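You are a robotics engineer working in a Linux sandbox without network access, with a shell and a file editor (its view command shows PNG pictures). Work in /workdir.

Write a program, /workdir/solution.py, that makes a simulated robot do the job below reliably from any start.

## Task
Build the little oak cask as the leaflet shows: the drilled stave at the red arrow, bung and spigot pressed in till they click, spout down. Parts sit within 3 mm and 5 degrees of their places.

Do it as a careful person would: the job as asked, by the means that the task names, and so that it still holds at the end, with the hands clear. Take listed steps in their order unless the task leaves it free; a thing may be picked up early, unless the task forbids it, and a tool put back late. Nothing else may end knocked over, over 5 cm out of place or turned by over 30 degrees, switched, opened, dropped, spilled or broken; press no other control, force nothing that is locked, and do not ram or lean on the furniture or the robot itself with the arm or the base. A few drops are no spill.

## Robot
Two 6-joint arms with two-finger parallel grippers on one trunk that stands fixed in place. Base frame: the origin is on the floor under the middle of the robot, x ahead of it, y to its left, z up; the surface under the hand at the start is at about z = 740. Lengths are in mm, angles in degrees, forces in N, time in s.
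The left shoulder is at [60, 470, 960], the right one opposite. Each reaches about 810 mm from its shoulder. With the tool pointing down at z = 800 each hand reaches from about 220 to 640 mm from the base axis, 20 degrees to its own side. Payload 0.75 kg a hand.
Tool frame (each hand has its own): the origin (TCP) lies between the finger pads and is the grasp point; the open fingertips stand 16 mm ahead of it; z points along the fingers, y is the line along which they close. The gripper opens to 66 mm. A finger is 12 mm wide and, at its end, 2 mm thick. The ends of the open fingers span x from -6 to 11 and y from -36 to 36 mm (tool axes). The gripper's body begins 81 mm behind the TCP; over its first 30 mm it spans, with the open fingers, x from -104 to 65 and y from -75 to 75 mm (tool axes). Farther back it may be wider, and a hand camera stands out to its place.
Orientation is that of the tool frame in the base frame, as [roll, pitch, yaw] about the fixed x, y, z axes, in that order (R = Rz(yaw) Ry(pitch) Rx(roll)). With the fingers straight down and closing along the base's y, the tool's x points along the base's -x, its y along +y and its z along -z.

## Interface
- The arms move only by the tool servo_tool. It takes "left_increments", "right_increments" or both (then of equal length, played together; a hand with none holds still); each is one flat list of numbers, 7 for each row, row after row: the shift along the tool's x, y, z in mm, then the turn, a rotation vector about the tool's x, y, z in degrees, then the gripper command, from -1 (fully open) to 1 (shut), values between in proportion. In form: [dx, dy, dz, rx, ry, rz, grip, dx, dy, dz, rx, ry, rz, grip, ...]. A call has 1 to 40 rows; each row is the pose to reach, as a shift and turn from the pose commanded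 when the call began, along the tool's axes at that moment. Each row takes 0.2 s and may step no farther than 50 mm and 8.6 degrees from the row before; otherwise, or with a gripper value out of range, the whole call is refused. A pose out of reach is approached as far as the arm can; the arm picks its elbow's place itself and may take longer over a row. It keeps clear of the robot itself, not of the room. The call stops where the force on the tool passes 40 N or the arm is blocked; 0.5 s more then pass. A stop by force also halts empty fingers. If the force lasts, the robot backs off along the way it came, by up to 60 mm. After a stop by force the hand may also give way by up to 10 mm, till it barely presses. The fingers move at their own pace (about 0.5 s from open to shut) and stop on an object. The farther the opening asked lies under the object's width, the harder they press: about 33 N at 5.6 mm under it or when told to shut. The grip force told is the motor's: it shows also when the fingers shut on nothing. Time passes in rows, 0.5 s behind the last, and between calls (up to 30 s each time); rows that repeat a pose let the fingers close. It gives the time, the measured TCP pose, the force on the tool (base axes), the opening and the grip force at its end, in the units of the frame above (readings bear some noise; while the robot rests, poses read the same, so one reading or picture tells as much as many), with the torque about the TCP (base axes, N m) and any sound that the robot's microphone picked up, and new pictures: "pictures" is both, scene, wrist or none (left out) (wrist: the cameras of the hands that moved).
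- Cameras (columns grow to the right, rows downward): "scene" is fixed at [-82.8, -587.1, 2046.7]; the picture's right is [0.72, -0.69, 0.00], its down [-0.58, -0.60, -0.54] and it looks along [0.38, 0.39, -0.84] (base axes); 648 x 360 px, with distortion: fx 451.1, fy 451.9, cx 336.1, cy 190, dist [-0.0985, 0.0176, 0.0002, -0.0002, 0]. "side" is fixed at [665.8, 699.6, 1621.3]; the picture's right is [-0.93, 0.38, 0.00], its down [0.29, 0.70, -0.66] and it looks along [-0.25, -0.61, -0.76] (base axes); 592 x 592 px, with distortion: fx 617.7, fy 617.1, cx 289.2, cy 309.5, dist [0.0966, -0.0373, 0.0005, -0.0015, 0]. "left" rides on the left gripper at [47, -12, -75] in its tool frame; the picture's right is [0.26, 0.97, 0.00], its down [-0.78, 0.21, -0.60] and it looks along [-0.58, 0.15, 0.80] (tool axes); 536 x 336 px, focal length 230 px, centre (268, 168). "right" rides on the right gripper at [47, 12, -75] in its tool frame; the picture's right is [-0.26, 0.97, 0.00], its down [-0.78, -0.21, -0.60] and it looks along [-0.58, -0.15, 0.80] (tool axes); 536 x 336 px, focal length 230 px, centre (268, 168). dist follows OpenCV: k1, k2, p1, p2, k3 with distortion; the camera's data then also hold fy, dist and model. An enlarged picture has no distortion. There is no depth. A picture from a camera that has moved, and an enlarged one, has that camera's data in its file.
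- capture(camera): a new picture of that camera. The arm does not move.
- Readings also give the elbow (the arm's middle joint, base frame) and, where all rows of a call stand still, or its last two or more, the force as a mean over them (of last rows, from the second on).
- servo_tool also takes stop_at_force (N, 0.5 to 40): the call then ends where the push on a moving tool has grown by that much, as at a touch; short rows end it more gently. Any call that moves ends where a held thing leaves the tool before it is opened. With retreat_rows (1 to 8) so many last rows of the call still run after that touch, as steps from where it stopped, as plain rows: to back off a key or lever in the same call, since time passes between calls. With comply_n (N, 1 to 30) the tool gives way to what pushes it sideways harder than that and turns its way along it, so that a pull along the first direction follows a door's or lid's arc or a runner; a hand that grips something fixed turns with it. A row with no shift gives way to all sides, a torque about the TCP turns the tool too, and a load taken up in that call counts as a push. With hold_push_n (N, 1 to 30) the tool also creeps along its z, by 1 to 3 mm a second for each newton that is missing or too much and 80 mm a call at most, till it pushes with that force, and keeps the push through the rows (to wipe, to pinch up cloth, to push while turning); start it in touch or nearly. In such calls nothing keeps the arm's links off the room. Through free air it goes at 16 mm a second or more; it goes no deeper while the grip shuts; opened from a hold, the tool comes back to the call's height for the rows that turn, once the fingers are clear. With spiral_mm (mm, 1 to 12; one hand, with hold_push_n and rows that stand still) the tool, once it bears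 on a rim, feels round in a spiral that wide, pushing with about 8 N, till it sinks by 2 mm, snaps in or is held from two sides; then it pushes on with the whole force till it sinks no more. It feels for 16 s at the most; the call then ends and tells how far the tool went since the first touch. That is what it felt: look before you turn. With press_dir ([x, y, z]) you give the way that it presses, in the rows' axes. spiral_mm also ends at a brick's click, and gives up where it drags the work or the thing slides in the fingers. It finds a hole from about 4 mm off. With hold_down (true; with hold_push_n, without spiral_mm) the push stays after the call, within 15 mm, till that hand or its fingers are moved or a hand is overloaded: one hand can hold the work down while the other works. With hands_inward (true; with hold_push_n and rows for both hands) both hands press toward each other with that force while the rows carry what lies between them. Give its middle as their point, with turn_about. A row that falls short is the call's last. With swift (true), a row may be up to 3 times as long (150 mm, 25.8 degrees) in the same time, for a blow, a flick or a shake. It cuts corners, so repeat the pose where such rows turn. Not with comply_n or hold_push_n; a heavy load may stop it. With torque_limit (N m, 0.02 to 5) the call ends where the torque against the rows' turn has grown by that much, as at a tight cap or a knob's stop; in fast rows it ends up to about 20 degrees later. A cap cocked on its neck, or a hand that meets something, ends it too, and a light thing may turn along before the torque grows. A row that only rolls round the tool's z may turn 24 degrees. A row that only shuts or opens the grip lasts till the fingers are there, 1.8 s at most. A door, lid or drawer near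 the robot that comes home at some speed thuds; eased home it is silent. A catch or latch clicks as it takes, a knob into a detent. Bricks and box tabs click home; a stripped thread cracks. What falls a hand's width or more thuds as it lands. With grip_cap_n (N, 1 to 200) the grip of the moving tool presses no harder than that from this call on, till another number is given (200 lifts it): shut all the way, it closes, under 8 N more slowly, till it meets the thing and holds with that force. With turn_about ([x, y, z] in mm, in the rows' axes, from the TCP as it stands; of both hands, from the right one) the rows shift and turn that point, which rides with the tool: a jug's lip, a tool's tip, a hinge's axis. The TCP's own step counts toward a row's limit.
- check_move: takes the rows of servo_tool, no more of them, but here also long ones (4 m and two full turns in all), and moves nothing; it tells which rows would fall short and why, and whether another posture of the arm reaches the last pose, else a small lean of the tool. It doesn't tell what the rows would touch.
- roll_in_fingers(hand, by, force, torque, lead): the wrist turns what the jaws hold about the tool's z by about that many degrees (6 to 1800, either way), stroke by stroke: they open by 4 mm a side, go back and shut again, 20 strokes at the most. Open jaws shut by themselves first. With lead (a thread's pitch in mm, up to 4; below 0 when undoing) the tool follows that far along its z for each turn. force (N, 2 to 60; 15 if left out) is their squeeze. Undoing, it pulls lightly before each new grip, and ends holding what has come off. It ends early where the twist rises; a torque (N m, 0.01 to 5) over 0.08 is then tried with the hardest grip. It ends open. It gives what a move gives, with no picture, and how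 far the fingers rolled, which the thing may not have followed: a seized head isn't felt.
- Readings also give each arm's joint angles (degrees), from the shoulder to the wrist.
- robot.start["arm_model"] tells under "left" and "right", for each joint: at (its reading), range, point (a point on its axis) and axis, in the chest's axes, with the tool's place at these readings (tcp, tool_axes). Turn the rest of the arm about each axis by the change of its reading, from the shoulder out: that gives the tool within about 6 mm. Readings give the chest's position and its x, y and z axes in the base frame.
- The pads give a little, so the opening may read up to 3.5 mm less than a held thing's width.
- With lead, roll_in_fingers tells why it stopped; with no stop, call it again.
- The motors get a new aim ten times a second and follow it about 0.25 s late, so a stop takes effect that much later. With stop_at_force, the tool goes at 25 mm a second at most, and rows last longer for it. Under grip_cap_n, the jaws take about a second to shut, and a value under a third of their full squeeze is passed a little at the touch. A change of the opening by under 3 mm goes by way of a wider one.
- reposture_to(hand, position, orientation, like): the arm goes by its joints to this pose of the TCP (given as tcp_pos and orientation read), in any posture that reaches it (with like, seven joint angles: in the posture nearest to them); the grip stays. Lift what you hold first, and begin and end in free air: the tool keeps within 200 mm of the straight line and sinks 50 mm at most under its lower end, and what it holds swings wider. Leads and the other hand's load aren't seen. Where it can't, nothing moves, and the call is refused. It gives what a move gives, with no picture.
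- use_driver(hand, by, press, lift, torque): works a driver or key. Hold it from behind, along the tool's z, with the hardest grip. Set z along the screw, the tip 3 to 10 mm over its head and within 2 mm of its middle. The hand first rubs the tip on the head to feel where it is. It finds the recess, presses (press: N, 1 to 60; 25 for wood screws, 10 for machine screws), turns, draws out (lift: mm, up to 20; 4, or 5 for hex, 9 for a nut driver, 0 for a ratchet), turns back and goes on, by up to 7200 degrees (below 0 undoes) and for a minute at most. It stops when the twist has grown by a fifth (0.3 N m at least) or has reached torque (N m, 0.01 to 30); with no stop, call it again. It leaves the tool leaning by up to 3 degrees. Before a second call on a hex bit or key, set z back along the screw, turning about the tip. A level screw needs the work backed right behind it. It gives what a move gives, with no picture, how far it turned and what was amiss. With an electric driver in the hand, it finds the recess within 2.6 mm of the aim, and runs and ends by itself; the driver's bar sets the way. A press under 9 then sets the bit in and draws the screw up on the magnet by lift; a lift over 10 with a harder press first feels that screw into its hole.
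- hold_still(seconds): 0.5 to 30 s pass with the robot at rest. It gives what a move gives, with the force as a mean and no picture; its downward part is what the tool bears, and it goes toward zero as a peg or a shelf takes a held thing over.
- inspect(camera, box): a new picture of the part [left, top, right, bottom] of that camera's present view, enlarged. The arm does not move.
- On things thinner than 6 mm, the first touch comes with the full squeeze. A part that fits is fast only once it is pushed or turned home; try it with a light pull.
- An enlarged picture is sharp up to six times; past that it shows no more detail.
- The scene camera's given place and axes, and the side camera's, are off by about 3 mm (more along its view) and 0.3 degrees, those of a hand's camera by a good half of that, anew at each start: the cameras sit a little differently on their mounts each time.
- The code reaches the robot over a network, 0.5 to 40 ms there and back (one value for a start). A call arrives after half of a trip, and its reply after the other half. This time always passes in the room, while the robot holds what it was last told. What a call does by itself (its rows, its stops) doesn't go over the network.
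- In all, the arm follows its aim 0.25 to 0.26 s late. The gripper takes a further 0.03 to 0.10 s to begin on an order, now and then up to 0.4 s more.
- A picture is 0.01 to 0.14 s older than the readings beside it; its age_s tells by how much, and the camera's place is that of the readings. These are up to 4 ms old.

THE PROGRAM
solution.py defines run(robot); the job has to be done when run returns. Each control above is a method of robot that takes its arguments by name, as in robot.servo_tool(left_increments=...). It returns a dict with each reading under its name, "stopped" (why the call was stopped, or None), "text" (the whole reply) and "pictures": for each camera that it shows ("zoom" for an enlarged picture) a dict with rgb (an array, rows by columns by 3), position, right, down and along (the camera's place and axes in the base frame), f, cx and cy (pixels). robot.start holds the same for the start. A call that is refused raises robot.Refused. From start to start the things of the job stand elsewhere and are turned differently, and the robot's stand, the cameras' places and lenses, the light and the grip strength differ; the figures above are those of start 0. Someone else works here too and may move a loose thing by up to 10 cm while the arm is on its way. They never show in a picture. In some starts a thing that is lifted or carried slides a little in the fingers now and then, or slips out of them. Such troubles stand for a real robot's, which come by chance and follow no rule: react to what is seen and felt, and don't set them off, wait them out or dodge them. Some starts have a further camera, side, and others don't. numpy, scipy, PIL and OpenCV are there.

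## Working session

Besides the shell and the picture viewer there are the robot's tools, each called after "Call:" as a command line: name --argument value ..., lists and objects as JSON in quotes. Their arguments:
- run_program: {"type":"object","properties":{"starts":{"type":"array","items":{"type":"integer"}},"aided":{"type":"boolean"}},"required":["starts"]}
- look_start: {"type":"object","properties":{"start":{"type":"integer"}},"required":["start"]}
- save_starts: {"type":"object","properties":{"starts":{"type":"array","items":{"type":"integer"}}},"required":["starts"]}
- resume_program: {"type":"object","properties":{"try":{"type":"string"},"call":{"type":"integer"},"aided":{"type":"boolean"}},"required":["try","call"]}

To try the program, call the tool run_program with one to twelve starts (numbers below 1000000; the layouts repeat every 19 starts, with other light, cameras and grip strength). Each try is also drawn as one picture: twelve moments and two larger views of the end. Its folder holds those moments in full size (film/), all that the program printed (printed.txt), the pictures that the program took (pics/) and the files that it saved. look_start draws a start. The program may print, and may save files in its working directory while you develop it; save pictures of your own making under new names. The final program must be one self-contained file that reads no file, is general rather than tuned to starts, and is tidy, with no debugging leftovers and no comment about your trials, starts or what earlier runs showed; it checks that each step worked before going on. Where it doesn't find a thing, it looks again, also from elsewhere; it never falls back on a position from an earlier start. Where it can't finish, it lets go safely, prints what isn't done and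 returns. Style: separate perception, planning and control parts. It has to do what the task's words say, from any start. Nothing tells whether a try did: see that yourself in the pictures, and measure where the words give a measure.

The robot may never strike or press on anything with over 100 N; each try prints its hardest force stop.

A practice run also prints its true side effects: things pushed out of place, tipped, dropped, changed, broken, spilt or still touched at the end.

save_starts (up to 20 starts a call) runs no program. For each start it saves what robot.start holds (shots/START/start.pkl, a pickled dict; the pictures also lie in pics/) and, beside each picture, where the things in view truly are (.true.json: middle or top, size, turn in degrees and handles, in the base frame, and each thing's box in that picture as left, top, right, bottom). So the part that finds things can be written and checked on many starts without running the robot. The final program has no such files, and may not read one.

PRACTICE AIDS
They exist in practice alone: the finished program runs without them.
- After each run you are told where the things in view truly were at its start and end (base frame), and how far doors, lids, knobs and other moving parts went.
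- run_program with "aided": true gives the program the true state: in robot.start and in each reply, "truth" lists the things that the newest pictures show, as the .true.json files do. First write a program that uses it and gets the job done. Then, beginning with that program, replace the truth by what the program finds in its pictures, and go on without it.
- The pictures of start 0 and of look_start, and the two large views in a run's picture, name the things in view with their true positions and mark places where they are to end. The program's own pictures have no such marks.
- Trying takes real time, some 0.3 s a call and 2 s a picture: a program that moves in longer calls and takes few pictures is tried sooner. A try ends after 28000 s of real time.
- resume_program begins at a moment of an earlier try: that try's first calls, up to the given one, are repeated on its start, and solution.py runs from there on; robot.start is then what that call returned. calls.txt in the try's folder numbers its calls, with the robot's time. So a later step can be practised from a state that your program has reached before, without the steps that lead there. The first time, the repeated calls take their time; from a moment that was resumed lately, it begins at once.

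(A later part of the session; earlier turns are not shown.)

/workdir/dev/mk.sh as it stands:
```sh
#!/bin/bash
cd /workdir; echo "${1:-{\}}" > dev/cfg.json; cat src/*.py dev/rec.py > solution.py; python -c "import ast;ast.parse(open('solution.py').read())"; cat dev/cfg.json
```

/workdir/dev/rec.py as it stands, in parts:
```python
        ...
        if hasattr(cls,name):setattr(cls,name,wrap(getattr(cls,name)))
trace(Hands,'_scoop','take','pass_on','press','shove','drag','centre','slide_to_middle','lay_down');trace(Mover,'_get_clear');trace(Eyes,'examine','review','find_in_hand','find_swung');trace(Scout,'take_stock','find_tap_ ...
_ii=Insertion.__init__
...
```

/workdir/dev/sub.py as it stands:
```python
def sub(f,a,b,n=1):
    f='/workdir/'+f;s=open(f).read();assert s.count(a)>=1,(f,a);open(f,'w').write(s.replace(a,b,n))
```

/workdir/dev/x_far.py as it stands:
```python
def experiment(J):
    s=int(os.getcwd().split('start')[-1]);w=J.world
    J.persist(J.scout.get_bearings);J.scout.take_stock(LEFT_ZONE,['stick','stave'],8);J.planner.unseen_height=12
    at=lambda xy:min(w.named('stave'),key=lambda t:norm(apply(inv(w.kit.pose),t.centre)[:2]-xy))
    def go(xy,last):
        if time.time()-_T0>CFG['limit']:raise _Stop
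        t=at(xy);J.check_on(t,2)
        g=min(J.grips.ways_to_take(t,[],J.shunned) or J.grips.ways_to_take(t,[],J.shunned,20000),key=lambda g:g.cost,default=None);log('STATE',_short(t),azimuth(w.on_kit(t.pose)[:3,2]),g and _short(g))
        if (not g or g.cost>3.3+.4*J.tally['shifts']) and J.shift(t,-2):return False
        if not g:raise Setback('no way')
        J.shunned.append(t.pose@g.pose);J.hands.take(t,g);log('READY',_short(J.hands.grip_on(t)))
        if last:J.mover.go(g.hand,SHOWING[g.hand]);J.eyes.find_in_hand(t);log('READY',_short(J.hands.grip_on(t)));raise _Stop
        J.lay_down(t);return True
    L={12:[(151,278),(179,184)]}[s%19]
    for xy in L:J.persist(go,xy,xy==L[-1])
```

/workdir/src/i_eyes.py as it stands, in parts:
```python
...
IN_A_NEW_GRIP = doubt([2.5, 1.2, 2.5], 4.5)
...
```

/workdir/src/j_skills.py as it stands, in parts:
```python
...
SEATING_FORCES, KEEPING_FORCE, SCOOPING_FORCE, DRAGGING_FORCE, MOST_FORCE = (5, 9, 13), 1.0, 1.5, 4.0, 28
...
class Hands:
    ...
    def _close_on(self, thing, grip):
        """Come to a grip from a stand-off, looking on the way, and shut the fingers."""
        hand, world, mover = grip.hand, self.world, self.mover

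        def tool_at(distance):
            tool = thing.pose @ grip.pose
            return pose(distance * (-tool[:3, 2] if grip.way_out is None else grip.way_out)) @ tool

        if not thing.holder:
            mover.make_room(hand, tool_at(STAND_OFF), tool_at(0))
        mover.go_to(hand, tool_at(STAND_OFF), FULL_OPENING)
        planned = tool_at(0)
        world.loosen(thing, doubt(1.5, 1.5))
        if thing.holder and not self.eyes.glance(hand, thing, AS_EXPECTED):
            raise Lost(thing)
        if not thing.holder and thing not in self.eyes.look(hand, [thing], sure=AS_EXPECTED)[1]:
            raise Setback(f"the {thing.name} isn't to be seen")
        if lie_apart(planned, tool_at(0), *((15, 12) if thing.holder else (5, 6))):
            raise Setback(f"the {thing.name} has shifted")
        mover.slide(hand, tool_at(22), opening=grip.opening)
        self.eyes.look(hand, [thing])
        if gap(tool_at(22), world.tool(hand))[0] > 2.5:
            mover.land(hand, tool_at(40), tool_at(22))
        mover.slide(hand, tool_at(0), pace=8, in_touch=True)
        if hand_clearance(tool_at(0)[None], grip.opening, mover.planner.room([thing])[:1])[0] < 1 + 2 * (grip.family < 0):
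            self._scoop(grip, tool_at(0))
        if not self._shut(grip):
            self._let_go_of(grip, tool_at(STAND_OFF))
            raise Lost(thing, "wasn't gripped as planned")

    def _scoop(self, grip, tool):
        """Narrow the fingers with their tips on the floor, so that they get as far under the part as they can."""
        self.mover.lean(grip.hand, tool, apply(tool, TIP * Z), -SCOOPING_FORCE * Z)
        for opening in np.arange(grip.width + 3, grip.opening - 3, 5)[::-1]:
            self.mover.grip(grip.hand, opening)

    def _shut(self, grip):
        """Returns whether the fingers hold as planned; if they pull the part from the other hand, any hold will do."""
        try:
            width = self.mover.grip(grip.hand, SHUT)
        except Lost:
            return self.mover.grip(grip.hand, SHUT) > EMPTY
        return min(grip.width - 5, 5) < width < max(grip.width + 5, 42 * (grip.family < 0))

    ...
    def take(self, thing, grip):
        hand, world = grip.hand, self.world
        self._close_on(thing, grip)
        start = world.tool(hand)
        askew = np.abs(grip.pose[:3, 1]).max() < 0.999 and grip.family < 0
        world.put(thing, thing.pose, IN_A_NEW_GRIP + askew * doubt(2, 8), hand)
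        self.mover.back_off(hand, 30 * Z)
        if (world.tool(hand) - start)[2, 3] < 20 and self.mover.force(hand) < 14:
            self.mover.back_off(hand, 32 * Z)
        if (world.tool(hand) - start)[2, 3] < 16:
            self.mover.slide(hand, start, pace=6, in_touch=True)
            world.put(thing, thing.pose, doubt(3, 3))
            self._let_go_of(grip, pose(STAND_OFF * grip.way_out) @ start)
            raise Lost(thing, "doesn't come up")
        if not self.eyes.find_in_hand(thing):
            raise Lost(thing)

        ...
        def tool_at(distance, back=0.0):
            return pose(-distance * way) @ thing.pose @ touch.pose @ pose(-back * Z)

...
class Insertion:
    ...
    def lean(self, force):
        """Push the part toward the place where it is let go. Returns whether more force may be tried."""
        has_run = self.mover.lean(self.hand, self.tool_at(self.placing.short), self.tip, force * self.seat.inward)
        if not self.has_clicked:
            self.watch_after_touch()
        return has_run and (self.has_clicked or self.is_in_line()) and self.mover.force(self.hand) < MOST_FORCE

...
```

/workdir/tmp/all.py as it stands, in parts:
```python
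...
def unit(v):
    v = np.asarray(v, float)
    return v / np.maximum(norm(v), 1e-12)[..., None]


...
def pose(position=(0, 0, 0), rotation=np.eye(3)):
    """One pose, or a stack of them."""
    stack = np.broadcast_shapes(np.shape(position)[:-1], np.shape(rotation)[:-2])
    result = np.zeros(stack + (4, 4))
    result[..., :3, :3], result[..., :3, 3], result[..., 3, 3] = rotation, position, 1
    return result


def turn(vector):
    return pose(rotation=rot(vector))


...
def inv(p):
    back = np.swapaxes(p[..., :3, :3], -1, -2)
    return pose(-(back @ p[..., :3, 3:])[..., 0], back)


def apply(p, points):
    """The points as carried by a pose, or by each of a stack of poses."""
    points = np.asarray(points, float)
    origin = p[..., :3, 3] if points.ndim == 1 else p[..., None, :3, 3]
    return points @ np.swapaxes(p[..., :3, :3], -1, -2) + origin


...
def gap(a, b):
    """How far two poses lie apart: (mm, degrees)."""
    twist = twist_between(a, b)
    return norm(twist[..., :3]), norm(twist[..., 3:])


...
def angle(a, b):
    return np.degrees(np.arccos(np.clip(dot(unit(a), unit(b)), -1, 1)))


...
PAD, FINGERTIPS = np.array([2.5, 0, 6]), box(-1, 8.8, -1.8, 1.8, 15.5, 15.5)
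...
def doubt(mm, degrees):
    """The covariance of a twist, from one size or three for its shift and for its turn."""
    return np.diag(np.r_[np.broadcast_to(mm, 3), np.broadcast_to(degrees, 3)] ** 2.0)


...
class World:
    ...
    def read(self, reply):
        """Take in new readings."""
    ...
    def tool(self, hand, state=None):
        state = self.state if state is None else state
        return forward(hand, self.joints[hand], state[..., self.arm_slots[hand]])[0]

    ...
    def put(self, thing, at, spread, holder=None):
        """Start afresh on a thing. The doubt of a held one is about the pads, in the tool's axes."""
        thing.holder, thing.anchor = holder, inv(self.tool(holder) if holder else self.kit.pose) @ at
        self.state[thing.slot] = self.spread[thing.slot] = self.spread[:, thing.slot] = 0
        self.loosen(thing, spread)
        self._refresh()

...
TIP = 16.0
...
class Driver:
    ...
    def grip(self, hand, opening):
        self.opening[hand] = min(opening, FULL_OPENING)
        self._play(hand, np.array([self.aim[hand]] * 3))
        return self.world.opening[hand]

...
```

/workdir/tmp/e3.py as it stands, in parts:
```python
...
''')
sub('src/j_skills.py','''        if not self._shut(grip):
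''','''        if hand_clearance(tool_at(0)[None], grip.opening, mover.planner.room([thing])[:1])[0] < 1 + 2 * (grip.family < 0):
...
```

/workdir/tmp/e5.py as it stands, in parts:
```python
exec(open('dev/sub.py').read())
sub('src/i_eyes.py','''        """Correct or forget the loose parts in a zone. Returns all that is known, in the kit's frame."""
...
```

```bash
cd /workdir && cat src/i_eyes.py | sed -n 1,235p; grep -n "def _short" -A14 dev/rec.py
```

```text
# ======================================================================================
# Looking: choosing pictures, and keeping the world up to date with them.
# ======================================================================================

# Zones of the table, as their corners in the kit's frame.
LEFT_ZONE, RIGHT_ZONE = np.array([[-235, 70], [235, 530]]), np.array([[-215, -440], [150, -80]])
HOLDER_ZONE, MIDDLE_ZONE = np.array([[-240, 110], [-100, 250]]), np.array([[-240, -140], [190, 140]])
REST_ZONE = np.array([[-200, -55], [-95, 55]])
WIDE_ZONES = (MIDDLE_ZONE, np.array([[-240, 0], [280, 600]]), np.array([[-240, -560], [280, 0]]))
USUAL_ZONES = {"stave": LEFT_ZONE, "tap stave": LEFT_ZONE, "stick": HOLDER_ZONE, "bung": HOLDER_ZONE,
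               "spigot": REST_ZONE, "lid": RIGHT_ZONE, **dict.fromkeys(HOOPS, RIGHT_ZONE)}
HOMES = {"stick": pose(STICK_HOLDER), "bung": pose([-160, 187.1, -17.8]), "spigot": pose(SPIGOT_REST)}
LEAST_SCORES = {"stick": 20, "bung": 12, "spigot": 15, "lid": 40, **dict.fromkeys(HOOPS, 40)}
# The least score, share and lead of a fit that is believed.
AS_EXPECTED, CLEARLY, BEYOND_DOUBT = (2.0, 0.45, 0.0), (8.0, 0.45, 1.5), (12.0, 0.5, 2.0)
PLAIN_SCORE = 22
IN_A_NEW_GRIP = doubt([2.5, 1.2, 2.5], 4.5)
# How far from a part, and how steeply from above, a hand's camera looks at it.
CLOSE_UP = (170, 280), (10, 85)


def within(zone, point):
    return ((point[:2] > zone[0]) & (point[:2] < zone[1])).all()


def spots_on(thing, centre=None, reach=60, most=24):
    """Some edge points of a thing: all over it, or near a point."""
    points = apply(thing.pose, thing.shape.points)
    if centre is not None:
        away = norm(points - centre)
        points = points[away < max(reach, away.min() + 15)]
    return points[::len(points) // most + 1]


def ways_to_hang(thing, tool, opening):
    """Poses that a held part can slip into: swung about the line between the pads; a stave, also flat against them."""
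    pads, closing = pose(apply(tool, PAD)), tool[:3, 1]
    starts = [thing.pose]
    if "stave" in thing.name:
        across = thing.pose[:3, int(opening > 22)]
        flats = [pads @ turn(angle(side, closing) * unit(np.cross(side, closing))) @ inv(pads) @ thing.pose
                 for side in (across, -across) if angle(side, closing) < 110]
        flats = [pose(closing * ((pads - flat)[:3, 3] @ closing)) @ flat for flat in flats]
        starts = flats + starts * int(10 < angle(across, closing) < 170)
    return [pads @ turn(swing * closing) @ inv(pads) @ start for start in starts for swing in range(-110, 111, 10)]


def hand_near(point):
    return "left" if point[1] > 0 else "right"


def first_finds(studies, count):
    """The first so many views that showed a thing, allowing for two that didn't."""
    return list(itertools.islice(filter(None, itertools.islice(studies, count + 2)), count))


class Eyes:
    def __init__(self, mover):
        self.mover, self.planner, self.world = mover, mover.planner, mover.world
        self.fixed = [name for name in FIXED_CAMERAS if name in self.world.mounts]

    def look(self, camera, things=(), around=None, **search):
        """Take a picture and measure the kit and these things. Returns the view and all that was found."""
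        view = self.mover.picture(camera, around)
        found = [self.world.kit] if self.world.measure(camera, view, self.world.kit, enough=(30, 0.52)) else []
        return view, found + [thing for thing in things if self.world.measure(camera, view, thing, **search)]

    def look_closely(self, camera, things, spots, **search):
        """The same with an enlarged picture of the spots; no picture is taken if the camera can't show them."""
        outlook = self.mover.outlook(camera)
        shown = spots[outlook.shows(spots, self.world.things)]
        if len(shown) < 3 or (camera in HANDS and norm(shown - outlook.eye).min() > 400):
            return None, []
        return self.look(camera, things, np.vstack([shown, ball(shown.mean(0), 55)]), **search)

    def find_near(self, camera, view, thing, leeway):
        """Seek a thing in a view that should show it well, farther from its supposed place than its doubt allows."""
        if view.shows(spots_on(thing, most=60), self.world.things).mean() < 0.2:
            return None
        self.world.loosen(thing, leeway)
        fit = self.world.measure(camera, view, thing, BEYOND_DOUBT, samples=5000)
        if not fit:
            self.world.loosen(thing, -leeway)
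        return fit or (thing.holder and self.find_swung(camera, view, thing))

    def find_swung(self, camera, view, thing):
        """Seek a held part wherever it can have slipped to between the pads."""
        world, tool, fits = self.world, self.world.tool(thing.holder), []
        others = [other for other in world.things if other is not thing]
        for at in ways_to_hang(thing, tool, world.opening[thing.holder]):
            spread = hinged(doubt(4, 4), apply(at, thing.shape.centre) - apply(tool, PAD))
            fits.append(locate([view], Body("", thing.shape, at), spread, others, 2, 500))
        best = max(fits, key=lambda fit: fit.score)
        if best.score < PLAIN_SCORE or best.share < 0.52:
            return None
        world.put(thing, best.pose, IN_A_NEW_GRIP, thing.holder)
        return world.measure(camera, view, thing, AS_EXPECTED) or best

    def glance(self, hand, thing, sure, **search):
        """Measure a held part from where a hand is; unless it shows plainly, allow that it has swung."""
        view = self.look(hand)[0]
        fit = self.world.measure(hand, view, thing, sure, **search)
        is_plain = fit and (fit.score > PLAIN_SCORE or "stave" not in thing.name)
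        return fit if is_plain else self.find_swung(hand, view, thing) or fit

    def _move_to_see(self, hand, spots, known, distances, elevations, avoid):
        world, planner = self.world, self.planner
        opening = world.opening[hand] if world.held_by(hand) else FULL_OPENING
        for attempt in range(4):
            if attempt == 2:
                self.mover.make_way(hand)
            scenery = [thing for thing in world.things if thing.holder != hand] + world.arm(OTHER[hand])
            found = planner.viewpoint(hand, spots, known, scenery, planner.surroundings(hand) + list(avoid),
                                      distances, elevations, opening)
            route = planner.route(hand, found[0], opening) if found and found[1] > 0 else None
            if route is not None:
                self.mover.travel(hand, route, None if world.held_by(hand) else opening)
                return True
        return False

    def tour(self, hand, spots, distances, elevations, avoid=(), known=0.1):
        """Bring a hand's camera to one viewpoint after another, each adding most to what is known of the spots.

        The more is known of them at first, the less a view of a few new spots counts against a view of many.
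        """
        known = np.tile(known * np.eye(3), (len(spots), 1, 1))
        while self._move_to_see(hand, spots, known, distances, elevations, avoid):
            outlook = self.mover.outlook(hand)
            known += bearing_information(outlook.eye, spots) * outlook.shows(spots, self.world.things)[:, None, None]
            yield

    def studies(self, thing, hand, spots, hosts=(), avoid=(), may_have_moved=True):
        """Measure a thing from ever new viewpoints; yields each view in the kit's frame, or None if it isn't found."""
        leeway = doubt(4, 5)
        for _ in self.tour(hand, spots, *CLOSE_UP, avoid, 0.7):
            whole, found = self.look(hand, [thing], sure=CLEARLY)
            if thing not in found and may_have_moved and self.find_near(hand, whole, thing, leeway):
                found.append(thing)
            close, also = self.look_closely(hand, [*hosts, thing], spots, sure=AS_EXPECTED if thing in found else CLEARLY)
            if thing in found + also:
                yield (close or whole).seen_from(self.world.kit.pose)
            else:
                leeway = doubt(8, 12)
                yield None

    def watch(self, thing, seat, spots, hosts=()):
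        """Measure a held part in one camera after another, till its tip's place is well known.

        Returns whether any camera found it.
        """
        seen = False
        for camera in (OTHER[thing.holder], *reversed(self.fixed), thing.holder):
            seen |= thing in self.look_closely(camera, [*hosts, thing], spots)[1]
            if seen and self.world.doubt_between(thing, seat.tip, seat.host) < 0.4:
                break
        return seen

    def find_in_hand(self, thing):
        """Measure how a part sits in the hand; if need be, hold it up in the middle. Returns whether it was found."""
        hand = thing.holder

        def is_found():
            return bool(self.glance(hand, thing, CLEARLY, samples=5000)
                        or first_finds(self.studies(thing, OTHER[hand], spots_on(thing)), 1))

        is_at_the_cask = norm(self.world.on_kit(thing.pose)[:2, 3]) < 85
        if not is_at_the_cask and is_found():
            return True
        self.mover.park(OTHER[hand])
        self.mover.go(hand, SHOWING[hand])
        return is_found()

    def others_on_kit(self, thing):
        back = inv(self.world.kit.pose)
        return [other.moved(back) for other in self.world.things if other is not thing]

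    def check_ends(self, thing, views):
        """Turn a part over or end for end if the views, in the kit's frame, show it so. Returns whether they do."""
        world, shape, others, fits = self.world, thing.shape, self.others_on_kit(thing), []
        if shape not in LOOK_ALIKES or not views:
            return False
        for at in world.on_kit(thing.pose) @ LOOK_ALIKES[shape]:
            fit = locate(views, Body("", shape, at), doubt(3, 3), others, 2, 400)
            fits.append(replace(fit, score=fit.score + shade_score(views, Body("", shape, fit.pose), others)))
        best = max(fits, key=lambda fit: fit.score)
        if best.score < 1.05 * fits[0].score + 4:
            return False
        world.put(thing, world.kit.pose @ best.pose, doubt(2, 2), thing.holder)
        return True

    def _views_at_hand(self, spots, cameras):
        looks = [self.look_closely(camera, (), spots) for camera in cameras]
        return [view.seen_from(self.world.kit.pose) for view, found in looks if found]

    def _views_around(self, spots, count):
        return [view for hand in HANDS for _ in itertools.islice(self.tour(hand, spots, (200, 300), (10, 70)), count)
                for view in self._views_at_hand(spots, [hand])]

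    def _fit_in_seat(self, seat, views):
        """The best pose, in the kit's frame, for a part that is in its seat or caught on its way there."""
        others, shape = self.others_on_kit(seat.thing), seat.thing.shape
        lever = self.world.on_kit(seat.at(0))[:3, :3] @ (shape.centre - seat.tip)
        spread = doubt([1.5, 1.5, 3], [3, 3, 1]) if seat.has_play else hinged(doubt(1.8, 3), lever)
        fits = []
        for height in seat.perches:
            fits.append(locate(views, Body("", shape, self.world.on_kit(seat.at(height))), spread, others, 2, 600))
            if fits[0].share > 0.6 and fits[0].score > 45:
                break
        return max(fits, key=lambda fit: fit.score)

    def examine(self, seat):
        """Measure the part that has been let go at a seat; with more views unless it is plainly home."""
        thing, world = seat.thing, self.world
        spots = np.vstack([spots_on(Body("", thing.shape, seat.at(height))) for height in (0, seat.perches[-1])])
        views = self._views_at_hand(spots, (*HANDS, *self.fixed))
        fit = self._fit_in_seat(seat, views)
        if len(views) < 2 or fit.share < 0.5 or not seat.is_home(world.kit.pose @ fit.pose):
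            fit = self._fit_in_seat(seat, views + self._views_around(spots, 1))
        if fit.share < 0.35:
            raise Lost(thing)
        world.put(thing, world.kit.pose @ fit.pose, fit.spread + doubt(0.3, 0.3))

    def review(self, seats):
        """Those of the filled seats whose parts now seem to be out of place."""
        spots = np.vstack([spots_on(seat.thing, most=8) for seat in seats])
        views = self._views_around(spots, 2) + self._views_at_hand(spots, self.fixed)

        def is_amiss(seat):
            fit = self._fit_in_seat(seat, views)
            at = self.world.kit.pose @ fit.pose
            return fit.in_sight > 40 and (fit.share < 0.35 or not seat.is_home(at, 0.8) or seat.is_off_centre(at))

        return list(filter(is_amiss, seats))
24:def _short(a):
25-    if isinstance(a,Body):return f"{a.name}@{apply(inv(_J.world.kit.pose),a.centre).round()}"
26-    if isinstance(a,Grip):return f"G({a.hand},w{a.width:.0f},o{a.opening:.0f},c{a.cost:.1f},f{a.family},p{apply(a.pose,PAD).round()},y{a.pose[:3,1].round(2)},z{a.pose[:3,2].round(2)})"
27-    if isinstance(a,Placing):return f"P(c{a.cost:.1f},s{a.short},o{a.opening:.0f})"
28-    if isinstance(a,Touch):return f'T({a.hand},p{a.point.round()},s{a.shift.round()},z{a.pose[:3,2].round(2)})'
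29-    if isinstance(a,Seat):return f"S({azimuth(a.goal[:3,3]):.0f})"
30-    if isinstance(a,(str,int,float)):return str(a)
31-    return '.'
32-def trace(cls,*names):
33-    for name in names:
34-        def wrap(f,name=name):
35-            def g(self,*a,**k):
36-                log(name,*map(_short,a));_S['depth']+=1
37-                try:return f(self,*a,**k)
38-                finally:_S['depth']-=1
```

```bash
cd /workdir && sed -n 1,110p src/a_geom.py; grep -n "def " src/f_find.py; grep -n "def poses_in_hand" -A32 src/f_find.py
```

```text
import copy
import itertools
from collections import Counter
from contextlib import contextmanager
from dataclasses import dataclass, field, replace
from functools import cached_property

import cv2
import numpy as np
from scipy.linalg import block_diag
from scipy.sparse.csgraph import dijkstra
from scipy.spatial import ConvexHull, cKDTree
from scipy.spatial.transform import Rotation

# ======================================================================================
# Geometry. Lengths are in mm and angles in degrees; a pose is a 4 x 4 matrix.
# ======================================================================================

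X, Y, Z = np.eye(3)


def norm(v):
    return np.linalg.norm(v, axis=-1)


def dot(a, b):
    return np.einsum("...i,...i->...", a, b)


def unit(v):
    v = np.asarray(v, float)
    return v / np.maximum(norm(v), 1e-12)[..., None]


def rot(vector):
    """The rotation matrix of a rotation vector, or one for each of several."""
    vector = np.array(vector, float)
    return Rotation.from_rotvec(vector.reshape(-1, 3), degrees=True).as_matrix().reshape(vector.shape + (3,))


def rotvec(matrix):
    rotations = Rotation.from_matrix(matrix[..., :3, :3].reshape(-1, 3, 3))
    return rotations.as_rotvec(degrees=True).reshape(matrix.shape[:-2] + (3,))


def pose(position=(0, 0, 0), rotation=np.eye(3)):
    """One pose, or a stack of them."""
    stack = np.broadcast_shapes(np.shape(position)[:-1], np.shape(rotation)[:-2])
    result = np.zeros(stack + (4, 4))
    result[..., :3, :3], result[..., :3, 3], result[..., 3, 3] = rotation, position, 1
    return result


def turn(vector):
    return pose(rotation=rot(vector))


def frame(position, z, y):
    """The pose whose z axis lies along z and whose y axis lies as near as it can to y."""
    z = unit(z)
    x = unit(np.cross(y, z))
    return pose(position, np.stack(np.broadcast_arrays(x, np.cross(z, x), z), -1))


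def inv(p):
    back = np.swapaxes(p[..., :3, :3], -1, -2)
    return pose(-(back @ p[..., :3, 3:])[..., 0], back)


def apply(p, points):
    """The points as carried by a pose, or by each of a stack of poses."""
    points = np.asarray(points, float)
    origin = p[..., :3, 3] if points.ndim == 1 else p[..., None, :3, 3]
    return points @ np.swapaxes(p[..., :3, :3], -1, -2) + origin


def nudged(p, twist):
    """The pose shifted by twist[:3] and turned about its origin by twist[3:], in base axes."""
    return pose(p[..., :3, 3] + twist[..., :3], rot(twist[..., 3:]) @ p[..., :3, :3])


def twist_between(a, b):
    return np.concatenate([b[..., :3, 3] - a[..., :3, 3], rotvec(b @ inv(a))], -1)


def gap(a, b):
    """How far two poses lie apart: (mm, degrees)."""
    twist = twist_between(a, b)
    return norm(twist[..., :3]), norm(twist[..., 3:])


def lie_apart(a, b, mm, degrees):
    return bool(np.any(np.array(gap(a, b)) > (mm, degrees)))


def angle(a, b):
    return np.degrees(np.arccos(np.clip(dot(unit(a), unit(b)), -1, 1)))


def heading(degrees):
    radians = np.radians(degrees)
    return np.stack([np.cos(radians), np.sin(radians), 0 * radians], -1)


def azimuth(v):
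    return np.degrees(np.arctan2(v[1], v[0]))


def box(x0, x1, y0, y1, z0, z1):
    return np.array(list(itertools.product((x0, x1), (y0, y1), (z0, z1))), float)
20:def in_work_space(points):
24:def floor_heights(spots):
33:def slides(reach):
37:def landmarks(shape, poses):
42:def line_coordinates(middles, directions):
49:def shade_score(views, body, others):
59:def hoop_metal(views, body, others):
73:def drilled_score(views, at, others):
81:    def __init__(self, views, known):
88:    def _uncovered_ridges(view):
94:    def explain(self, body):
106:    def blurred(self):
113:    def sweep(self, shape, poses, chosen):
138:    def best_variant(self, shape, poses, changes, chosen):
144:    def climb(self, shape, poses, chosen, stray, samples=40):
152:    def overlap(self, shape, poses):
157:    def fit(self, shape, start):
164:    def _segments(self, view, maps):
176:    def lines(self, most):
199:    def stave_candidates(self, most):
215:    def fit_stave(self, start):
224:    def staves(self, wanted, hints=()):
250:    def resting(self, shape, attitudes, zone, most=6):
```

```bash
cd /workdir && cat > tmp/e20.py <<'EOF'
exec(open('dev/sub.py').read())
sub('src/j_skills.py','''            self._scoop(grip, tool_at(0))
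''','''            self._scoop(grip, tool_at(0))
            if "stave" in thing.name and grip.width > EDGEWISE and abs(tool_at(0)[2, 1]) > 0.5:
                self._rake(grip, tool_at(0))
''')
sub('src/j_skills.py','''    def _shut(self, grip):
''','''    def _rake(self, grip, tool):
        """Close with the upper finger alone, so that a leaning stave that isn't held edgewise tips onto the lower one."""
        downward = -np.sign(tool[2, 1]) * tool[:3, 1]
        for opening in np.arange(grip.width - 2, 13, -5):
            goal = pose((grip.width + 6 - opening) / 2 * downward) @ tool
            self.mover.lean(grip.hand, goal, apply(goal, TIP * Z), -SCOOPING_FORCE * Z)
            if self.mover.grip(grip.hand, opening) > opening + 3:
                break

    def _shut(self, grip):
''')
sub('src/j_skills.py','''        world.put(thing, thing.pose, IN_A_NEW_GRIP + askew * doubt(2, 8), hand)
''','''        has_rolled = "stave" in thing.name and world.opening[hand] < EDGEWISE < grip.width
        likely = flat_between(thing, start, world.opening[hand])[0] if has_rolled else thing.pose
        world.put(thing, likely, IN_A_NEW_GRIP + (askew or has_rolled) * doubt(2, 8), hand)
''')
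sub('src/i_eyes.py','''def ways_to_hang(thing, tool, opening):
    """Poses that a held part can slip into: swung about the line between the pads; a stave, also flat against them."""
    pads, closing = pose(apply(tool, PAD)), tool[:3, 1]
    starts = [thing.pose]
    if "stave" in thing.name:
        across = thing.pose[:3, int(opening > 22)]
        flats = [pads @ turn(angle(side, closing) * unit(np.cross(side, closing))) @ inv(pads) @ thing.pose
                 for side in (across, -across) if angle(side, closing) < 110]
        flats = [pose(closing * ((pads - flat)[:3, 3] @ closing)) @ flat for flat in flats]
        starts = flats + starts * int(10 < angle(across, closing) < 170)
''','''def flat_between(stave, tool, opening):
    """The poses in which a held stave would lie flat against the pads, the nearest to its supposed pose first."""
    pads, closing, across = pose(apply(tool, PAD)), tool[:3, 1], stave.pose[:3, int(opening > EDGEWISE)]
    flats = [pads @ turn(angle(side, closing) * unit(np.cross(side, closing))) @ inv(pads) @ stave.pose
             for side in sorted((across, -across), key=lambda side: -side @ closing) if angle(side, closing) < 110]
    return [pose(closing * ((pads - flat)[:3, 3] @ closing)) @ flat for flat in flats]


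def ways_to_hang(thing, tool, opening):
    """Poses that a held part can slip into: swung about the line between the pads; a stave, also flat against them."""
    pads, closing = pose(apply(tool, PAD)), tool[:3, 1]
    starts = flat_between(thing, tool, opening) if "stave" in thing.name else []
    if not starts or gap(starts[0], thing.pose)[1] > 10:
        starts.append(thing.pose)
''')
sub('src/i_eyes.py','''PLAIN_SCORE = 22
''','''PLAIN_SCORE = 22
# Fingers that stand wider than this hold a stave across its width, not across its thickness.
EDGEWISE = 22
''')
EOF
python tmp/e20.py; grep -n "_scoop" dev/rec.py; sed -i "s/'_scoop'/'_scoop','_rake'/" dev/rec.py; grep -n "_rake" dev/rec.py; dev/mk.sh '{"limit":300,"exp":"/workdir/dev/x_far.py"}'; timeout 200 python -u dev/mock.py 3 14 2>&1 | tail -8
```

```text
41:trace(Hands,'_scoop','take','pass_on','press','shove','drag','centre','slide_to_middle','lay_down');trace(Mover,'_get_clear');trace(Eyes,'examine','review','find_in_hand','find_swung');trace(Scout,'take_stock','find_tap_stave');trace(Job,'recover','check_on','dislodge');trace(Insertion,'hover','ease_home','press_home')
41:trace(Hands,'_scoop','_rake','take','pass_on','press','shove','drag','centre','slide_to_middle','lay_down');trace(Mover,'_get_clear');trace(Eyes,'examine','review','find_in_hand','find_swung');trace(Scout,'take_stock','find_tap_stave');trace(Job,'recover','check_on','dislodge');trace(Insertion,'hover','ease_home','press_home')
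{"limit":300,"exp":"/workdir/dev/x_far.py"}
14 lid   grip right c0.0 f30 w40   insert right c0.1 s0.0 o52 tilt45 | True cpu 2 sim 40
15 bung   grip right c1.4 f61 w28   insert right c0.2 s0.0 o40 tilt45 | True cpu 2 sim 43
16 spigot   grip right c0.2 f42 w15   insert right c0.2 s0.0 o28 tilt30 | True cpu 2 sim 46
sim 160 calls 63 pics 48 cpu 7
```

Call:
run_program --starts '[12,31,50,69]'

```text
start 12: the program ran to its end; ended at 222 s after 115 calls; force stops 0; side effects: cask stave is still touched; picture: runs/030_start12/film.png
truly, at the start (base frame, mm): tap stave middle [455.0, 220.0, 837.0], turned -90.0 degrees; oak stave middle [430.0, 185.0, 828.0], turned -69.0 degrees; oak stave middle [511.0, 394.0, 756.0], turned 163.0 degrees; oak stave middle [674.0, 366.0, 755.0], turned -64.0 degrees; oak stave middle [668.0, 308.0, 755.0], turned -68.0 degrees; oak stave middle [552.0, 220.0, 836.0], turned -90.0 degrees; oak stave middle [697.0, 215.0, 757.0], turned -37.0 degrees; oak stave middle [513.0, 413.0, 773.0], turned -115.0 degrees; oak stave middle [447.0, 328.0, 836.0], turned -90.0 degrees; oak stave middle [447.0, 274.0, 836.0], turned -90.0 degrees; iron hoop middle [602.0, -379.0, 757.0], turned -24.0 degrees; steel hoop middle [372.0, -170.0, 758.0], turned 78.0 degrees; brass hoop middle [350.0, -365.0, 756.0], turned -144.0 degrees; charred stick middle [358.0, 273.0, 813.0], turned -90.0 degrees; cask lid middle [535.0, -137.0, 766.0], turned 175.0 degrees; cork bung middle [358.0, 217.0, 771.0], turned -90.0 degrees
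truly, at the end (base frame, mm): tap stave middle [455.0, 220.0, 837.0], turned -90.0 degrees; oak stave middle [430.0, 185.0, 828.0], turned -69.0 degrees; oak stave middle [511.0, 394.0, 756.0], turned 163.0 degrees; oak stave middle [674.0, 366.0, 755.0], turned -64.0 degrees; oak stave middle [382.0, 504.0, 749.0], turned 125.0 degrees; oak stave middle [552.0, 220.0, 836.0], turned -90.0 degrees; oak stave middle [376.0, 190.0, 1006.0], turned 131.0 degrees; oak stave middle [513.0, 413.0, 773.0], turned -115.0 degrees; oak stave middle [447.0, 328.0, 836.0], turned -90.0 degrees; oak stave middle [447.0, 274.0, 836.0], turned -90.0 degrees; iron hoop middle [602.0, -379.0, 757.0], turned -24.0 degrees; steel hoop middle [372.0, -170.0, 758.0], turned 78.0 degrees; brass hoop middle [350.0, -365.0, 756.0], turned -144.0 degrees; charred stick middle [358.0, 273.0, 813.0], turned -90.0 degrees; cask lid middle [535.0, -137.0, 766.0], turned 175.0 degrees; cork bung middle [358.0, 217.0, 771.0], turned -90.0 degrees
seated 0 cpu 25

start 31: the program ran to its end; ended at 172 s after 87 calls; force stops 0; side effects: cask stave is still touched; picture: runs/030_start31/film.png
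truly, at the start (base frame, mm): tap stave middle [454.0, 220.0, 837.0], turned -90.0 degrees; oak stave middle [430.0, 185.0, 828.0], turned -69.0 degrees; oak stave middle [511.0, 394.0, 756.0], turned 163.0 degrees; oak stave middle [674.0, 366.0, 755.0], turned -64.0 degrees; oak stave middle [668.0, 308.0, 755.0], turned -68.0 degrees; oak stave middle [552.0, 220.0, 836.0], turned -90.0 degrees; oak stave middle [697.0, 215.0, 757.0], turned -37.0 degrees; oak stave middle [513.0, 414.0, 773.0], turned -115.0 degrees; oak stave middle [447.0, 328.0, 836.0], turned -90.0 degrees; oak stave middle [447.0, 274.0, 836.0], turned -90.0 degrees; iron hoop middle [602.0, -379.0, 757.0], turned -24.0 degrees; steel hoop middle [372.0, -170.0, 758.0], turned 78.0 degrees; brass hoop middle [350.0, -365.0, 756.0], turned -144.0 degrees; charred stick middle [358.0, 273.0, 813.0], turned -90.0 degrees; cask lid middle [535.0, -137.0, 766.0], turned 175.0 degrees; cork bung middle [358.0, 217.0, 771.0], turned -90.0 degrees
truly, at the end (base frame, mm): tap stave middle [454.0, 220.0, 837.0], turned -90.0 degrees; oak stave middle [430.0, 185.0, 828.0], turned -69.0 degrees; oak stave middle [511.0, 394.0, 756.0], turned 163.0 degrees; oak stave middle [674.0, 366.0, 755.0], turned -64.0 degrees; oak stave middle [408.0, 531.0, 749.0], turned -113.0 degrees; oak stave middle [552.0, 220.0, 836.0], turned -90.0 degrees; oak stave middle [373.0, 193.0, 1002.0], turned 127.0 degrees; oak stave middle [513.0, 414.0, 773.0], turned -115.0 degrees; oak stave middle [447.0, 328.0, 836.0], turned -90.0 degrees; oak stave middle [447.0, 274.0, 836.0], turned -90.0 degrees; iron hoop middle [602.0, -379.0, 757.0], turned -24.0 degrees; steel hoop middle [372.0, -170.0, 758.0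], turned 78.0 degrees; brass hoop middle [350.0, -365.0, 756.0], turned -144.0 degrees; charred stick middle [358.0, 273.0, 813.0], turned -90.0 degrees; cask lid middle [535.0, -137.0, 766.0], turned 175.0 degrees; cork bung middle [358.0, 217.0, 771.0], turned -90.0 degrees
seated 0 cpu 13

start 50: the program ran to its end; ended at 356 s after 160 calls; force stops 0; side effects: none; picture: runs/030_start50/film.png
truly, at the start (base frame, mm): tap stave middle [455.0, 220.0, 837.0], turned -90.0 degrees; oak stave middle [430.0, 185.0, 828.0], turned -69.0 degrees; oak stave middle [511.0, 394.0, 756.0], turned 163.0 degrees; oak stave middle [674.0, 366.0, 755.0], turned -64.0 degrees; oak stave middle [668.0, 308.0, 755.0], turned -68.0 degrees; oak stave middle [552.0, 220.0, 836.0], turned -90.0 degrees; oak stave middle [697.0, 215.0, 757.0], turned -37.0 degrees; oak stave middle [513.0, 413.0, 773.0], turned -115.0 degrees; oak stave middle [447.0, 328.0, 836.0], turned -90.0 degrees; oak stave middle [447.0, 274.0, 836.0], turned -90.0 degrees; iron hoop middle [602.0, -379.0, 757.0], turned -24.0 degrees; steel hoop middle [372.0, -170.0, 758.0], turned 78.0 degrees; brass hoop middle [350.0, -365.0, 756.0], turned -144.0 degrees; charred stick middle [358.0, 273.0, 813.0], turned -90.0 degrees; cask lid middle [535.0, -137.0, 766.0], turned 175.0 degrees; cork bung middle [358.0, 217.0, 771.0], turned -90.0 degrees
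truly, at the end (base frame, mm): tap stave middle [455.0, 220.0, 837.0], turned -90.0 degrees; oak stave middle [430.0, 185.0, 828.0], turned -69.0 degrees; oak stave middle [511.0, 394.0, 756.0], turned 163.0 degrees; oak stave middle [675.0, 367.0, 755.0], turned -64.0 degrees; oak stave middle [492.0, 509.0, 749.0], turned -104.0 degrees; oak stave middle [552.0, 220.0, 836.0], turned -90.0 degrees; oak stave middle [701.0, 130.0, 746.0], turned -155.0 degrees; oak stave middle [513.0, 414.0, 773.0], turned -115.0 degrees; oak stave middle [447.0, 328.0, 836.0], turned -90.0 degrees; oak stave middle [447.0, 274.0, 836.0], turned -90.0 degrees; iron hoop middle [602.0, -379.0, 757.0], turned -24.0 degrees; steel hoop middle [372.0, -170.0, 758.0], turned 77.0 degrees; brass hoop middle [350.0, -365.0, 756.0], turned -144.0 degrees; charred stick middle [358.0, 273.0, 813.0], turned -90.0 degrees; cask lid middle [535.0, -137.0, 766.0], turned 175.0 degrees; cork bung middle [358.0, 217.0, 771.0], turned -90.0 degrees
seated 0 cpu 75

start 69: the program ran to its end; ended at 339 s after 140 calls; force stops 0; side effects: none; picture: runs/030_start69/film.png
truly, at the start (base frame, mm): tap stave middle [455.0, 220.0, 837.0], turned -90.0 degrees; oak stave middle [430.0, 185.0, 828.0], turned -69.0 degrees; oak stave middle [511.0, 394.0, 756.0], turned 163.0 degrees; oak stave middle [674.0, 366.0, 755.0], turned -64.0 degrees; oak stave middle [668.0, 308.0, 755.0], turned -68.0 degrees; oak stave middle [552.0, 220.0, 836.0], turned -90.0 degrees; oak stave middle [697.0, 215.0, 757.0], turned -37.0 degrees; oak stave middle [513.0, 413.0, 773.0], turned -115.0 degrees; oak stave middle [447.0, 328.0, 836.0], turned -90.0 degrees; oak stave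 middle [447.0, 274.0, 836.0], turned -90.0 degrees; iron hoop middle [602.0, -379.0, 757.0], turned -24.0 degrees; steel hoop middle [372.0, -170.0, 758.0], turned 78.0 degrees; brass hoop middle [350.0, -365.0, 756.0], turned -144.0 degrees; charred stick middle [358.0, 273.0, 813.0], turned -90.0 degrees; cask lid middle [535.0, -137.0, 766.0], turned 175.0 degrees; cork bung middle [358.0, 217.0, 771.0], turned -90.0 degrees
truly, at the end (base frame, mm): tap stave middle [455.0, 220.0, 837.0], turned -90.0 degrees; oak stave middle [430.0, 185.0, 828.0], turned -69.0 degrees; oak stave middle [511.0, 394.0, 756.0], turned 163.0 degrees; oak stave middle [674.0, 366.0, 755.0], turned -64.0 degrees; oak stave middle [452.0, 513.0, 749.0], turned -78.0 degrees; oak stave middle [552.0, 220.0, 836.0], turned -90.0 degrees; oak stave middle [689.0, 192.0, 746.0], turned -151.0 degrees; oak stave middle [513.0, 413.0, 773.0], turned -115.0 degrees; oak stave middle [447.0, 328.0, 836.0], turned -90.0 degrees; oak stave middle [447.0, 274.0, 836.0], turned -90.0 degrees; iron hoop middle [602.0, -379.0, 757.0], turned -24.0 degrees; steel hoop middle [372.0, -170.0, 758.0], turned 78.0 degrees; brass hoop middle [350.0, -365.0, 756.0], turned -144.0 degrees; charred stick middle [358.0, 273.0, 813.0], turned -90.0 degrees; cask lid middle [535.0, -137.0, 766.0], turned 175.0 degrees; cork bung middle [358.0, 217.0, 771.0], turned -90.0 degrees
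seated 0 cpu 102
```

```bash
cd /workdir; for s in 12 31 50 69; do echo == $s; grep -E "PRINT|STATE|READY| take |scoop|rake|shove|drag|heard|END| grip " runs/030_start$s/log.txt | cut -c1-200 | awk '/17[89]. 18[3-6]|180. 18[3-6]/{f=1} f' | head -30; done
```

```text
== 12
  92  183.4    24  STATE stave@[180. 183. -36.] 51.939933367109845 G(left,w36,o55,c2.5,f-1,p[ 4.  4. 63.],y[ 0.33 -0.94 -0.04],z[-0.94 -0.33 -0.01])
  92  183.4    24  take stave@[180. 183. -36.] G(left,w36,o55,c2.5,f-1,p[ 4.  4. 63.],y[ 0.33 -0.94 -0.04],z[-0.94 -0.33 -0.01])
  97  194.3    24   _scoop G(left,w36,o55,c2.5,f-1,p[ 4.  4. 63.],y[ 0.33 -0.94 -0.04],z[-0.94 -0.33 -0.01]) .
  99  196.7    24    grip left 49.0 -> 48.2 F [-3.3, 1.0, 9.4]
 100  197.8    24    grip left 44.0 -> 43.6 F [-4.3, 2.2, 11.4]
 101  199.1    24    grip left 39.0 -> 38.7 F [-0.7, 0.8, 8.3]
 101  199.1    24   _rake G(left,w36,o55,c2.5,f-1,p[ 4.  4. 63.],y[ 0.33 -0.94 -0.04],z[-0.94 -0.33 -0.01]) .
 103  201.6    24    grip left 34.0 -> 34.3 F [2.2, 0.1, 8.0]
 105  204.5    24    grip left 29.0 -> 30.3 F [2.9, -1.1, 8.9]
 107  206.9    24    grip left 24.0 -> 26.7 F [5.8, -2.6, 9.4]
 109  209.2    24    grip left 19.0 -> 24.1 F [0.0, -0.2, 12.9]
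 110  210.8    24   grip left 0.0 -> 22.9 F [-4.0, 1.0, 14.1]
 113  215.0    25  READY G(left,w14,o66,c0.0,f-1,p[-1. 15. 64.],y[ 1.    0.01 -0.  ],z[ 0.01 -1.    0.  ])
 115  221.6    25  READY G(left,w14,o66,c0.0,f-1,p[-1. 16. 63.],y[ 1.    0.02 -0.01],z[ 0.02 -1.   -0.01])
 115  221.6    25  END 347 MB 205 s {'capture': (35, 30), 'reposture_to': (3, 3), 'servo_tool': (65, 133), 'inspect': (12, 9)} 2 2 {'OPENBLAS_NUM_THREADS': '1', 'OMP_NUM_THREADS': '1'}
== 31
  64  137.1    12  STATE stave@[179. 185. -35.] 52.07631220370077 G(left,w36,o55,c2.5,f-1,p[ 5.  3. 67.],y[ 0.3  -0.95 -0.05],z[-0.95 -0.29 -0.14])
  64  137.1    12  take stave@[179. 185. -35.] G(left,w36,o55,c2.5,f-1,p[ 5.  3. 67.],y[ 0.3  -0.95 -0.05],z[-0.95 -0.29 -0.14])
  70  149.0    12   _scoop G(left,w36,o55,c2.5,f-1,p[ 5.  3. 67.],y[ 0.3  -0.95 -0.05],z[-0.95 -0.29 -0.14]) .
  72  151.4    12    grip left 49.0 -> 48.6 F [-3.6, 3.1, 12.2]
  73  152.7    12    grip left 44.0 -> 42.9 F [-5.4, 2.5, 8.7]
  74  153.8    12    grip left 39.0 -> 38.1 F [2.1, 1.6, 8.4]
  74  153.8    12   _rake G(left,w36,o55,c2.5,f-1,p[ 5.  3. 67.],y[ 0.3  -0.95 -0.05],z[-0.95 -0.29 -0.14]) .
  76  156.5    12    grip left 34.0 -> 32.8 F [5.3, 0.5, 7.7]
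  78  158.9    12    grip left 29.0 -> 30.3 F [0.8, 0.9, 8.3]
  80  161.4    12    grip left 24.0 -> 26.6 F [4.1, 0.4, 10.6]
  82  163.6    12    grip left 19.0 -> 24.7 F [2.8, 1.0, 10.5]
  83  164.7    12   grip left 0.0 -> 23.9 F [-0.3, 1.8, 12.0]
  85  166.8    13  READY G(left,w14,o66,c0.0,f-1,p[-1. 18. 72.],y[ 1.   -0.07 -0.01],z[-0.07 -0.98 -0.21])
  87  172.2    13  READY G(left,w14,o66,c0.0,f-1,p[-1. 19. 71.],y[ 1.   -0.06 -0.02],z[-0.06 -0.97 -0.23])
  87  172.2    13  END 349 MB 158 s {'capture': (25, 25), 'reposture_to': (2, 2), 'servo_tool': (52, 109), 'inspect': (8, 7)} 2 2 {'OPENBLAS_NUM_THREADS': '1', 'OMP_NUM_THREADS': '1'}
== 50
  64  135.8    19  STATE stave@[179. 183. -36.] 52.1264069313575 G(left,w36,o50,c2.4,f-1,p[ 4.  2. 69.],y[ 0.21 -0.97 -0.12],z[-0.98 -0.2  -0.09])
  64  135.8    19  take stave@[179. 183. -36.] G(left,w36,o50,c2.4,f-1,p[ 4.  2. 69.],y[ 0.21 -0.97 -0.12],z[-0.98 -0.2  -0.09])
  70  146.4    19   _scoop G(left,w36,o50,c2.4,f-1,p[ 4.  2. 69.],y[ 0.21 -0.97 -0.12],z[-0.98 -0.2  -0.09]) .
  72  148.9    19    grip left 44.0 -> 43.5 F [1.8, 1.8, 8.5]
  73  150.2    19    grip left 39.0 -> 37.8 F [-2.8, 1.7, 8.4]
  73  150.2    19   _rake G(left,w36,o50,c2.4,f-1,p[ 4.  2. 69.],y[ 0.21 -0.97 -0.12],z[-0.98 -0.2  -0.09]) .
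  75  153.1    19    grip left 34.0 -> 32.8 F [2.3, 1.3, 7.9]
  77  155.8    19    grip left 29.0 -> 31.1 F [-0.4, 1.0, 9.4]
  79  158.5    19    grip left 24.0 -> 30.2 F [3.0, 1.4, 10.7]
  80  159.6    19   grip left 0.0 -> 29.9 F [2.0, 1.3, 10.0]
  81  161.4    19  PRINT Setback: the stave has slipped out.
 102  208.3    25  STATE stave@[199. 175. -46.] 65.64462656528536 G(left,w14,o40,c7.0,f-1,p[-6. 10. 49.],y[0.75 0.66 0.05],z[ 0.65 -0.73 -0.22])
 102  208.3    38  shove stave@[199. 175. -46.] T(left,p[ -2.   4. 163.],s[  2.  18. -42.],z[ 0.65 -0.76 -0.02])
 105  224.9    38   grip left 0.0 -> 0.0 F [8.4, -1.2, -4.3]
 118  246.6    39  STATE stave@[195. 147. -44.] 81.02594050872439 G(left,w9,o42,c5.6,f-1,p[-11.   1. 133.],y[ 0.67  0.74 -0.01],z[ 0.73 -0.66 -0.17])
 118  246.6    51  shove stave@[195. 147. -44.] T(left,p[  0.   9. 164.],s[  3.  16. -47.],z[ 0.75 -0.62 -0.22])
 121  264.6    51   grip left 0.0 -> 0.2 F [-1.7, -0.1, 1.9]
 134  289.7    52  STATE stave@[195. 114. -42.] 90.51360375282982 G(left,w31,o49,c4.8,f599,p[ -5.   1. 142.],y[0.3  0.95 0.  ],z[ 0.92 -0.29 -0.26])
 134  289.7    55  shove stave@[195. 114. -42.] T(left,p[  5. -29. 136.],s[-7. 31. 12.],z[ 0.79 -0.49 -0.37])
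 137  299.1    55   grip left 0.0 -> 0.0 F [-0.8, 1.2, 1.9]
 150  318.2    57  STATE stave@[190. 111. -45.] 107.32688363561628 G(left,w33,o61,c8.2,f-1,p[-13.   0. 147.],y[ 0.05 -0.92  0.39],z[ 0.73 -0.24 -0.64])
 150  318.2    75  shove stave@[190. 111. -45.] T(left,p[ -2. -31. 135.],s[  2.  24. -14.],z[ 0.77 -0.37 -0.51])
 153  345.0    75   grip left 0.0 -> 0.3 F [6.2, -1.3, -4.2]
 160  355.5    75  END 296 MB 339 s {'capture': (44, 39), 'reposture_to': (3, 3), 'servo_tool': (95, 204), 'inspect': (18, 13)} 2 2 {'OPENBLAS_NUM_THREADS': '1', 'OMP_NUM_THREADS': '1'}
== 69
  63  136.7    15  STATE stave@[179. 185. -35.] 52.06291656433243 G(left,w36,o50,c2.4,f-1,p[ 4.  2. 69.],y[ 0.21 -0.97 -0.12],z[-0.98 -0.2  -0.09])
  63  136.7    15  take stave@[179. 185. -35.] G(left,w36,o50,c2.4,f-1,p[ 4.  2. 69.],y[ 0.21 -0.97 -0.12],z[-0.98 -0.2  -0.09])
  69  148.1    15   _scoop G(left,w36,o50,c2.4,f-1,p[ 4.  2. 69.],y[ 0.21 -0.97 -0.12],z[-0.98 -0.2  -0.09]) .
  71  150.3    15    grip left 44.0 -> 42.7 F [0.8, 2.2, 9.3]
  72  151.5    15    grip left 39.0 -> 38.2 F [-0.6, 2.1, 7.8]
  72  151.5    15   _rake G(left,w36,o50,c2.4,f-1,p[ 4.  2. 69.],y[ 0.21 -0.97 -0.12],z[-0.98 -0.2  -0.09]) .
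  74  154.3    15    grip left 34.0 -> 32.6 F [5.3, -1.0, 5.5]
  76  157.0    15    grip left 29.0 -> 31.4 F [3.6, -0.6, 8.0]
  78  159.5    15    grip left 24.0 -> 29.6 F [4.1, 0.3, 9.8]
  79  160.6    15   grip left 0.0 -> 29.2 F [3.9, 0.2, 9.1]
  80  162.4    15  PRINT Setback: the stave has slipped out.
 101  202.1    21  STATE stave@[190. 177. -45.] 66.75820863062192 G(left,w9,o37,c6.6,f-1,p[ -8.   5. 139.],y[-0.68 -0.73  0.06],z[ 0.72 -0.65  0.23])
 101  202.1    43  shove stave@[190. 177. -45.] T(left,p[ -1.  -1. 158.],s[  3.  19. -59.],z[ 0.75 -0.66  0.05])
 104  230.5    43   grip left 0.0 -> 0.0 F [6.0, -1.4, -3.6]
 115  248.8    44  STATE stave@[188. 170. -45.] 70.74585353537361 None
 115  248.8    64  shove stave@[188. 170. -45.] T(left,p[ -2.   4. 158.],s[  3.  15. -34.],z[ 0.77 -0.64 -0.08])
 118  273.2    64   grip left 0.0 -> 0.0 F [-4.7, 2.6, 1.1]
 130  290.7    65  STATE stave@[184. 156. -48.] 77.19320691056201 None
 130  290.7   102  shove stave@[184. 156. -48.] T(left,p[ -3. -30. 126.],s[ 5. 57. -1.],z[ 0.66 -0.74 -0.1 ])
 133  328.3   102   grip left 0.0 -> 0.0 F [-1.0, 0.4, 2.0]
 140  339.2   102  END 304 MB 347 s {'capture': (40, 37), 'reposture_to': (3, 3), 'servo_tool': (81, 189), 'inspect': (16, 12)} 2 2 {'OPENBLAS_NUM_THREADS': '1', 'OMP_NUM_THREADS': '1'}
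```

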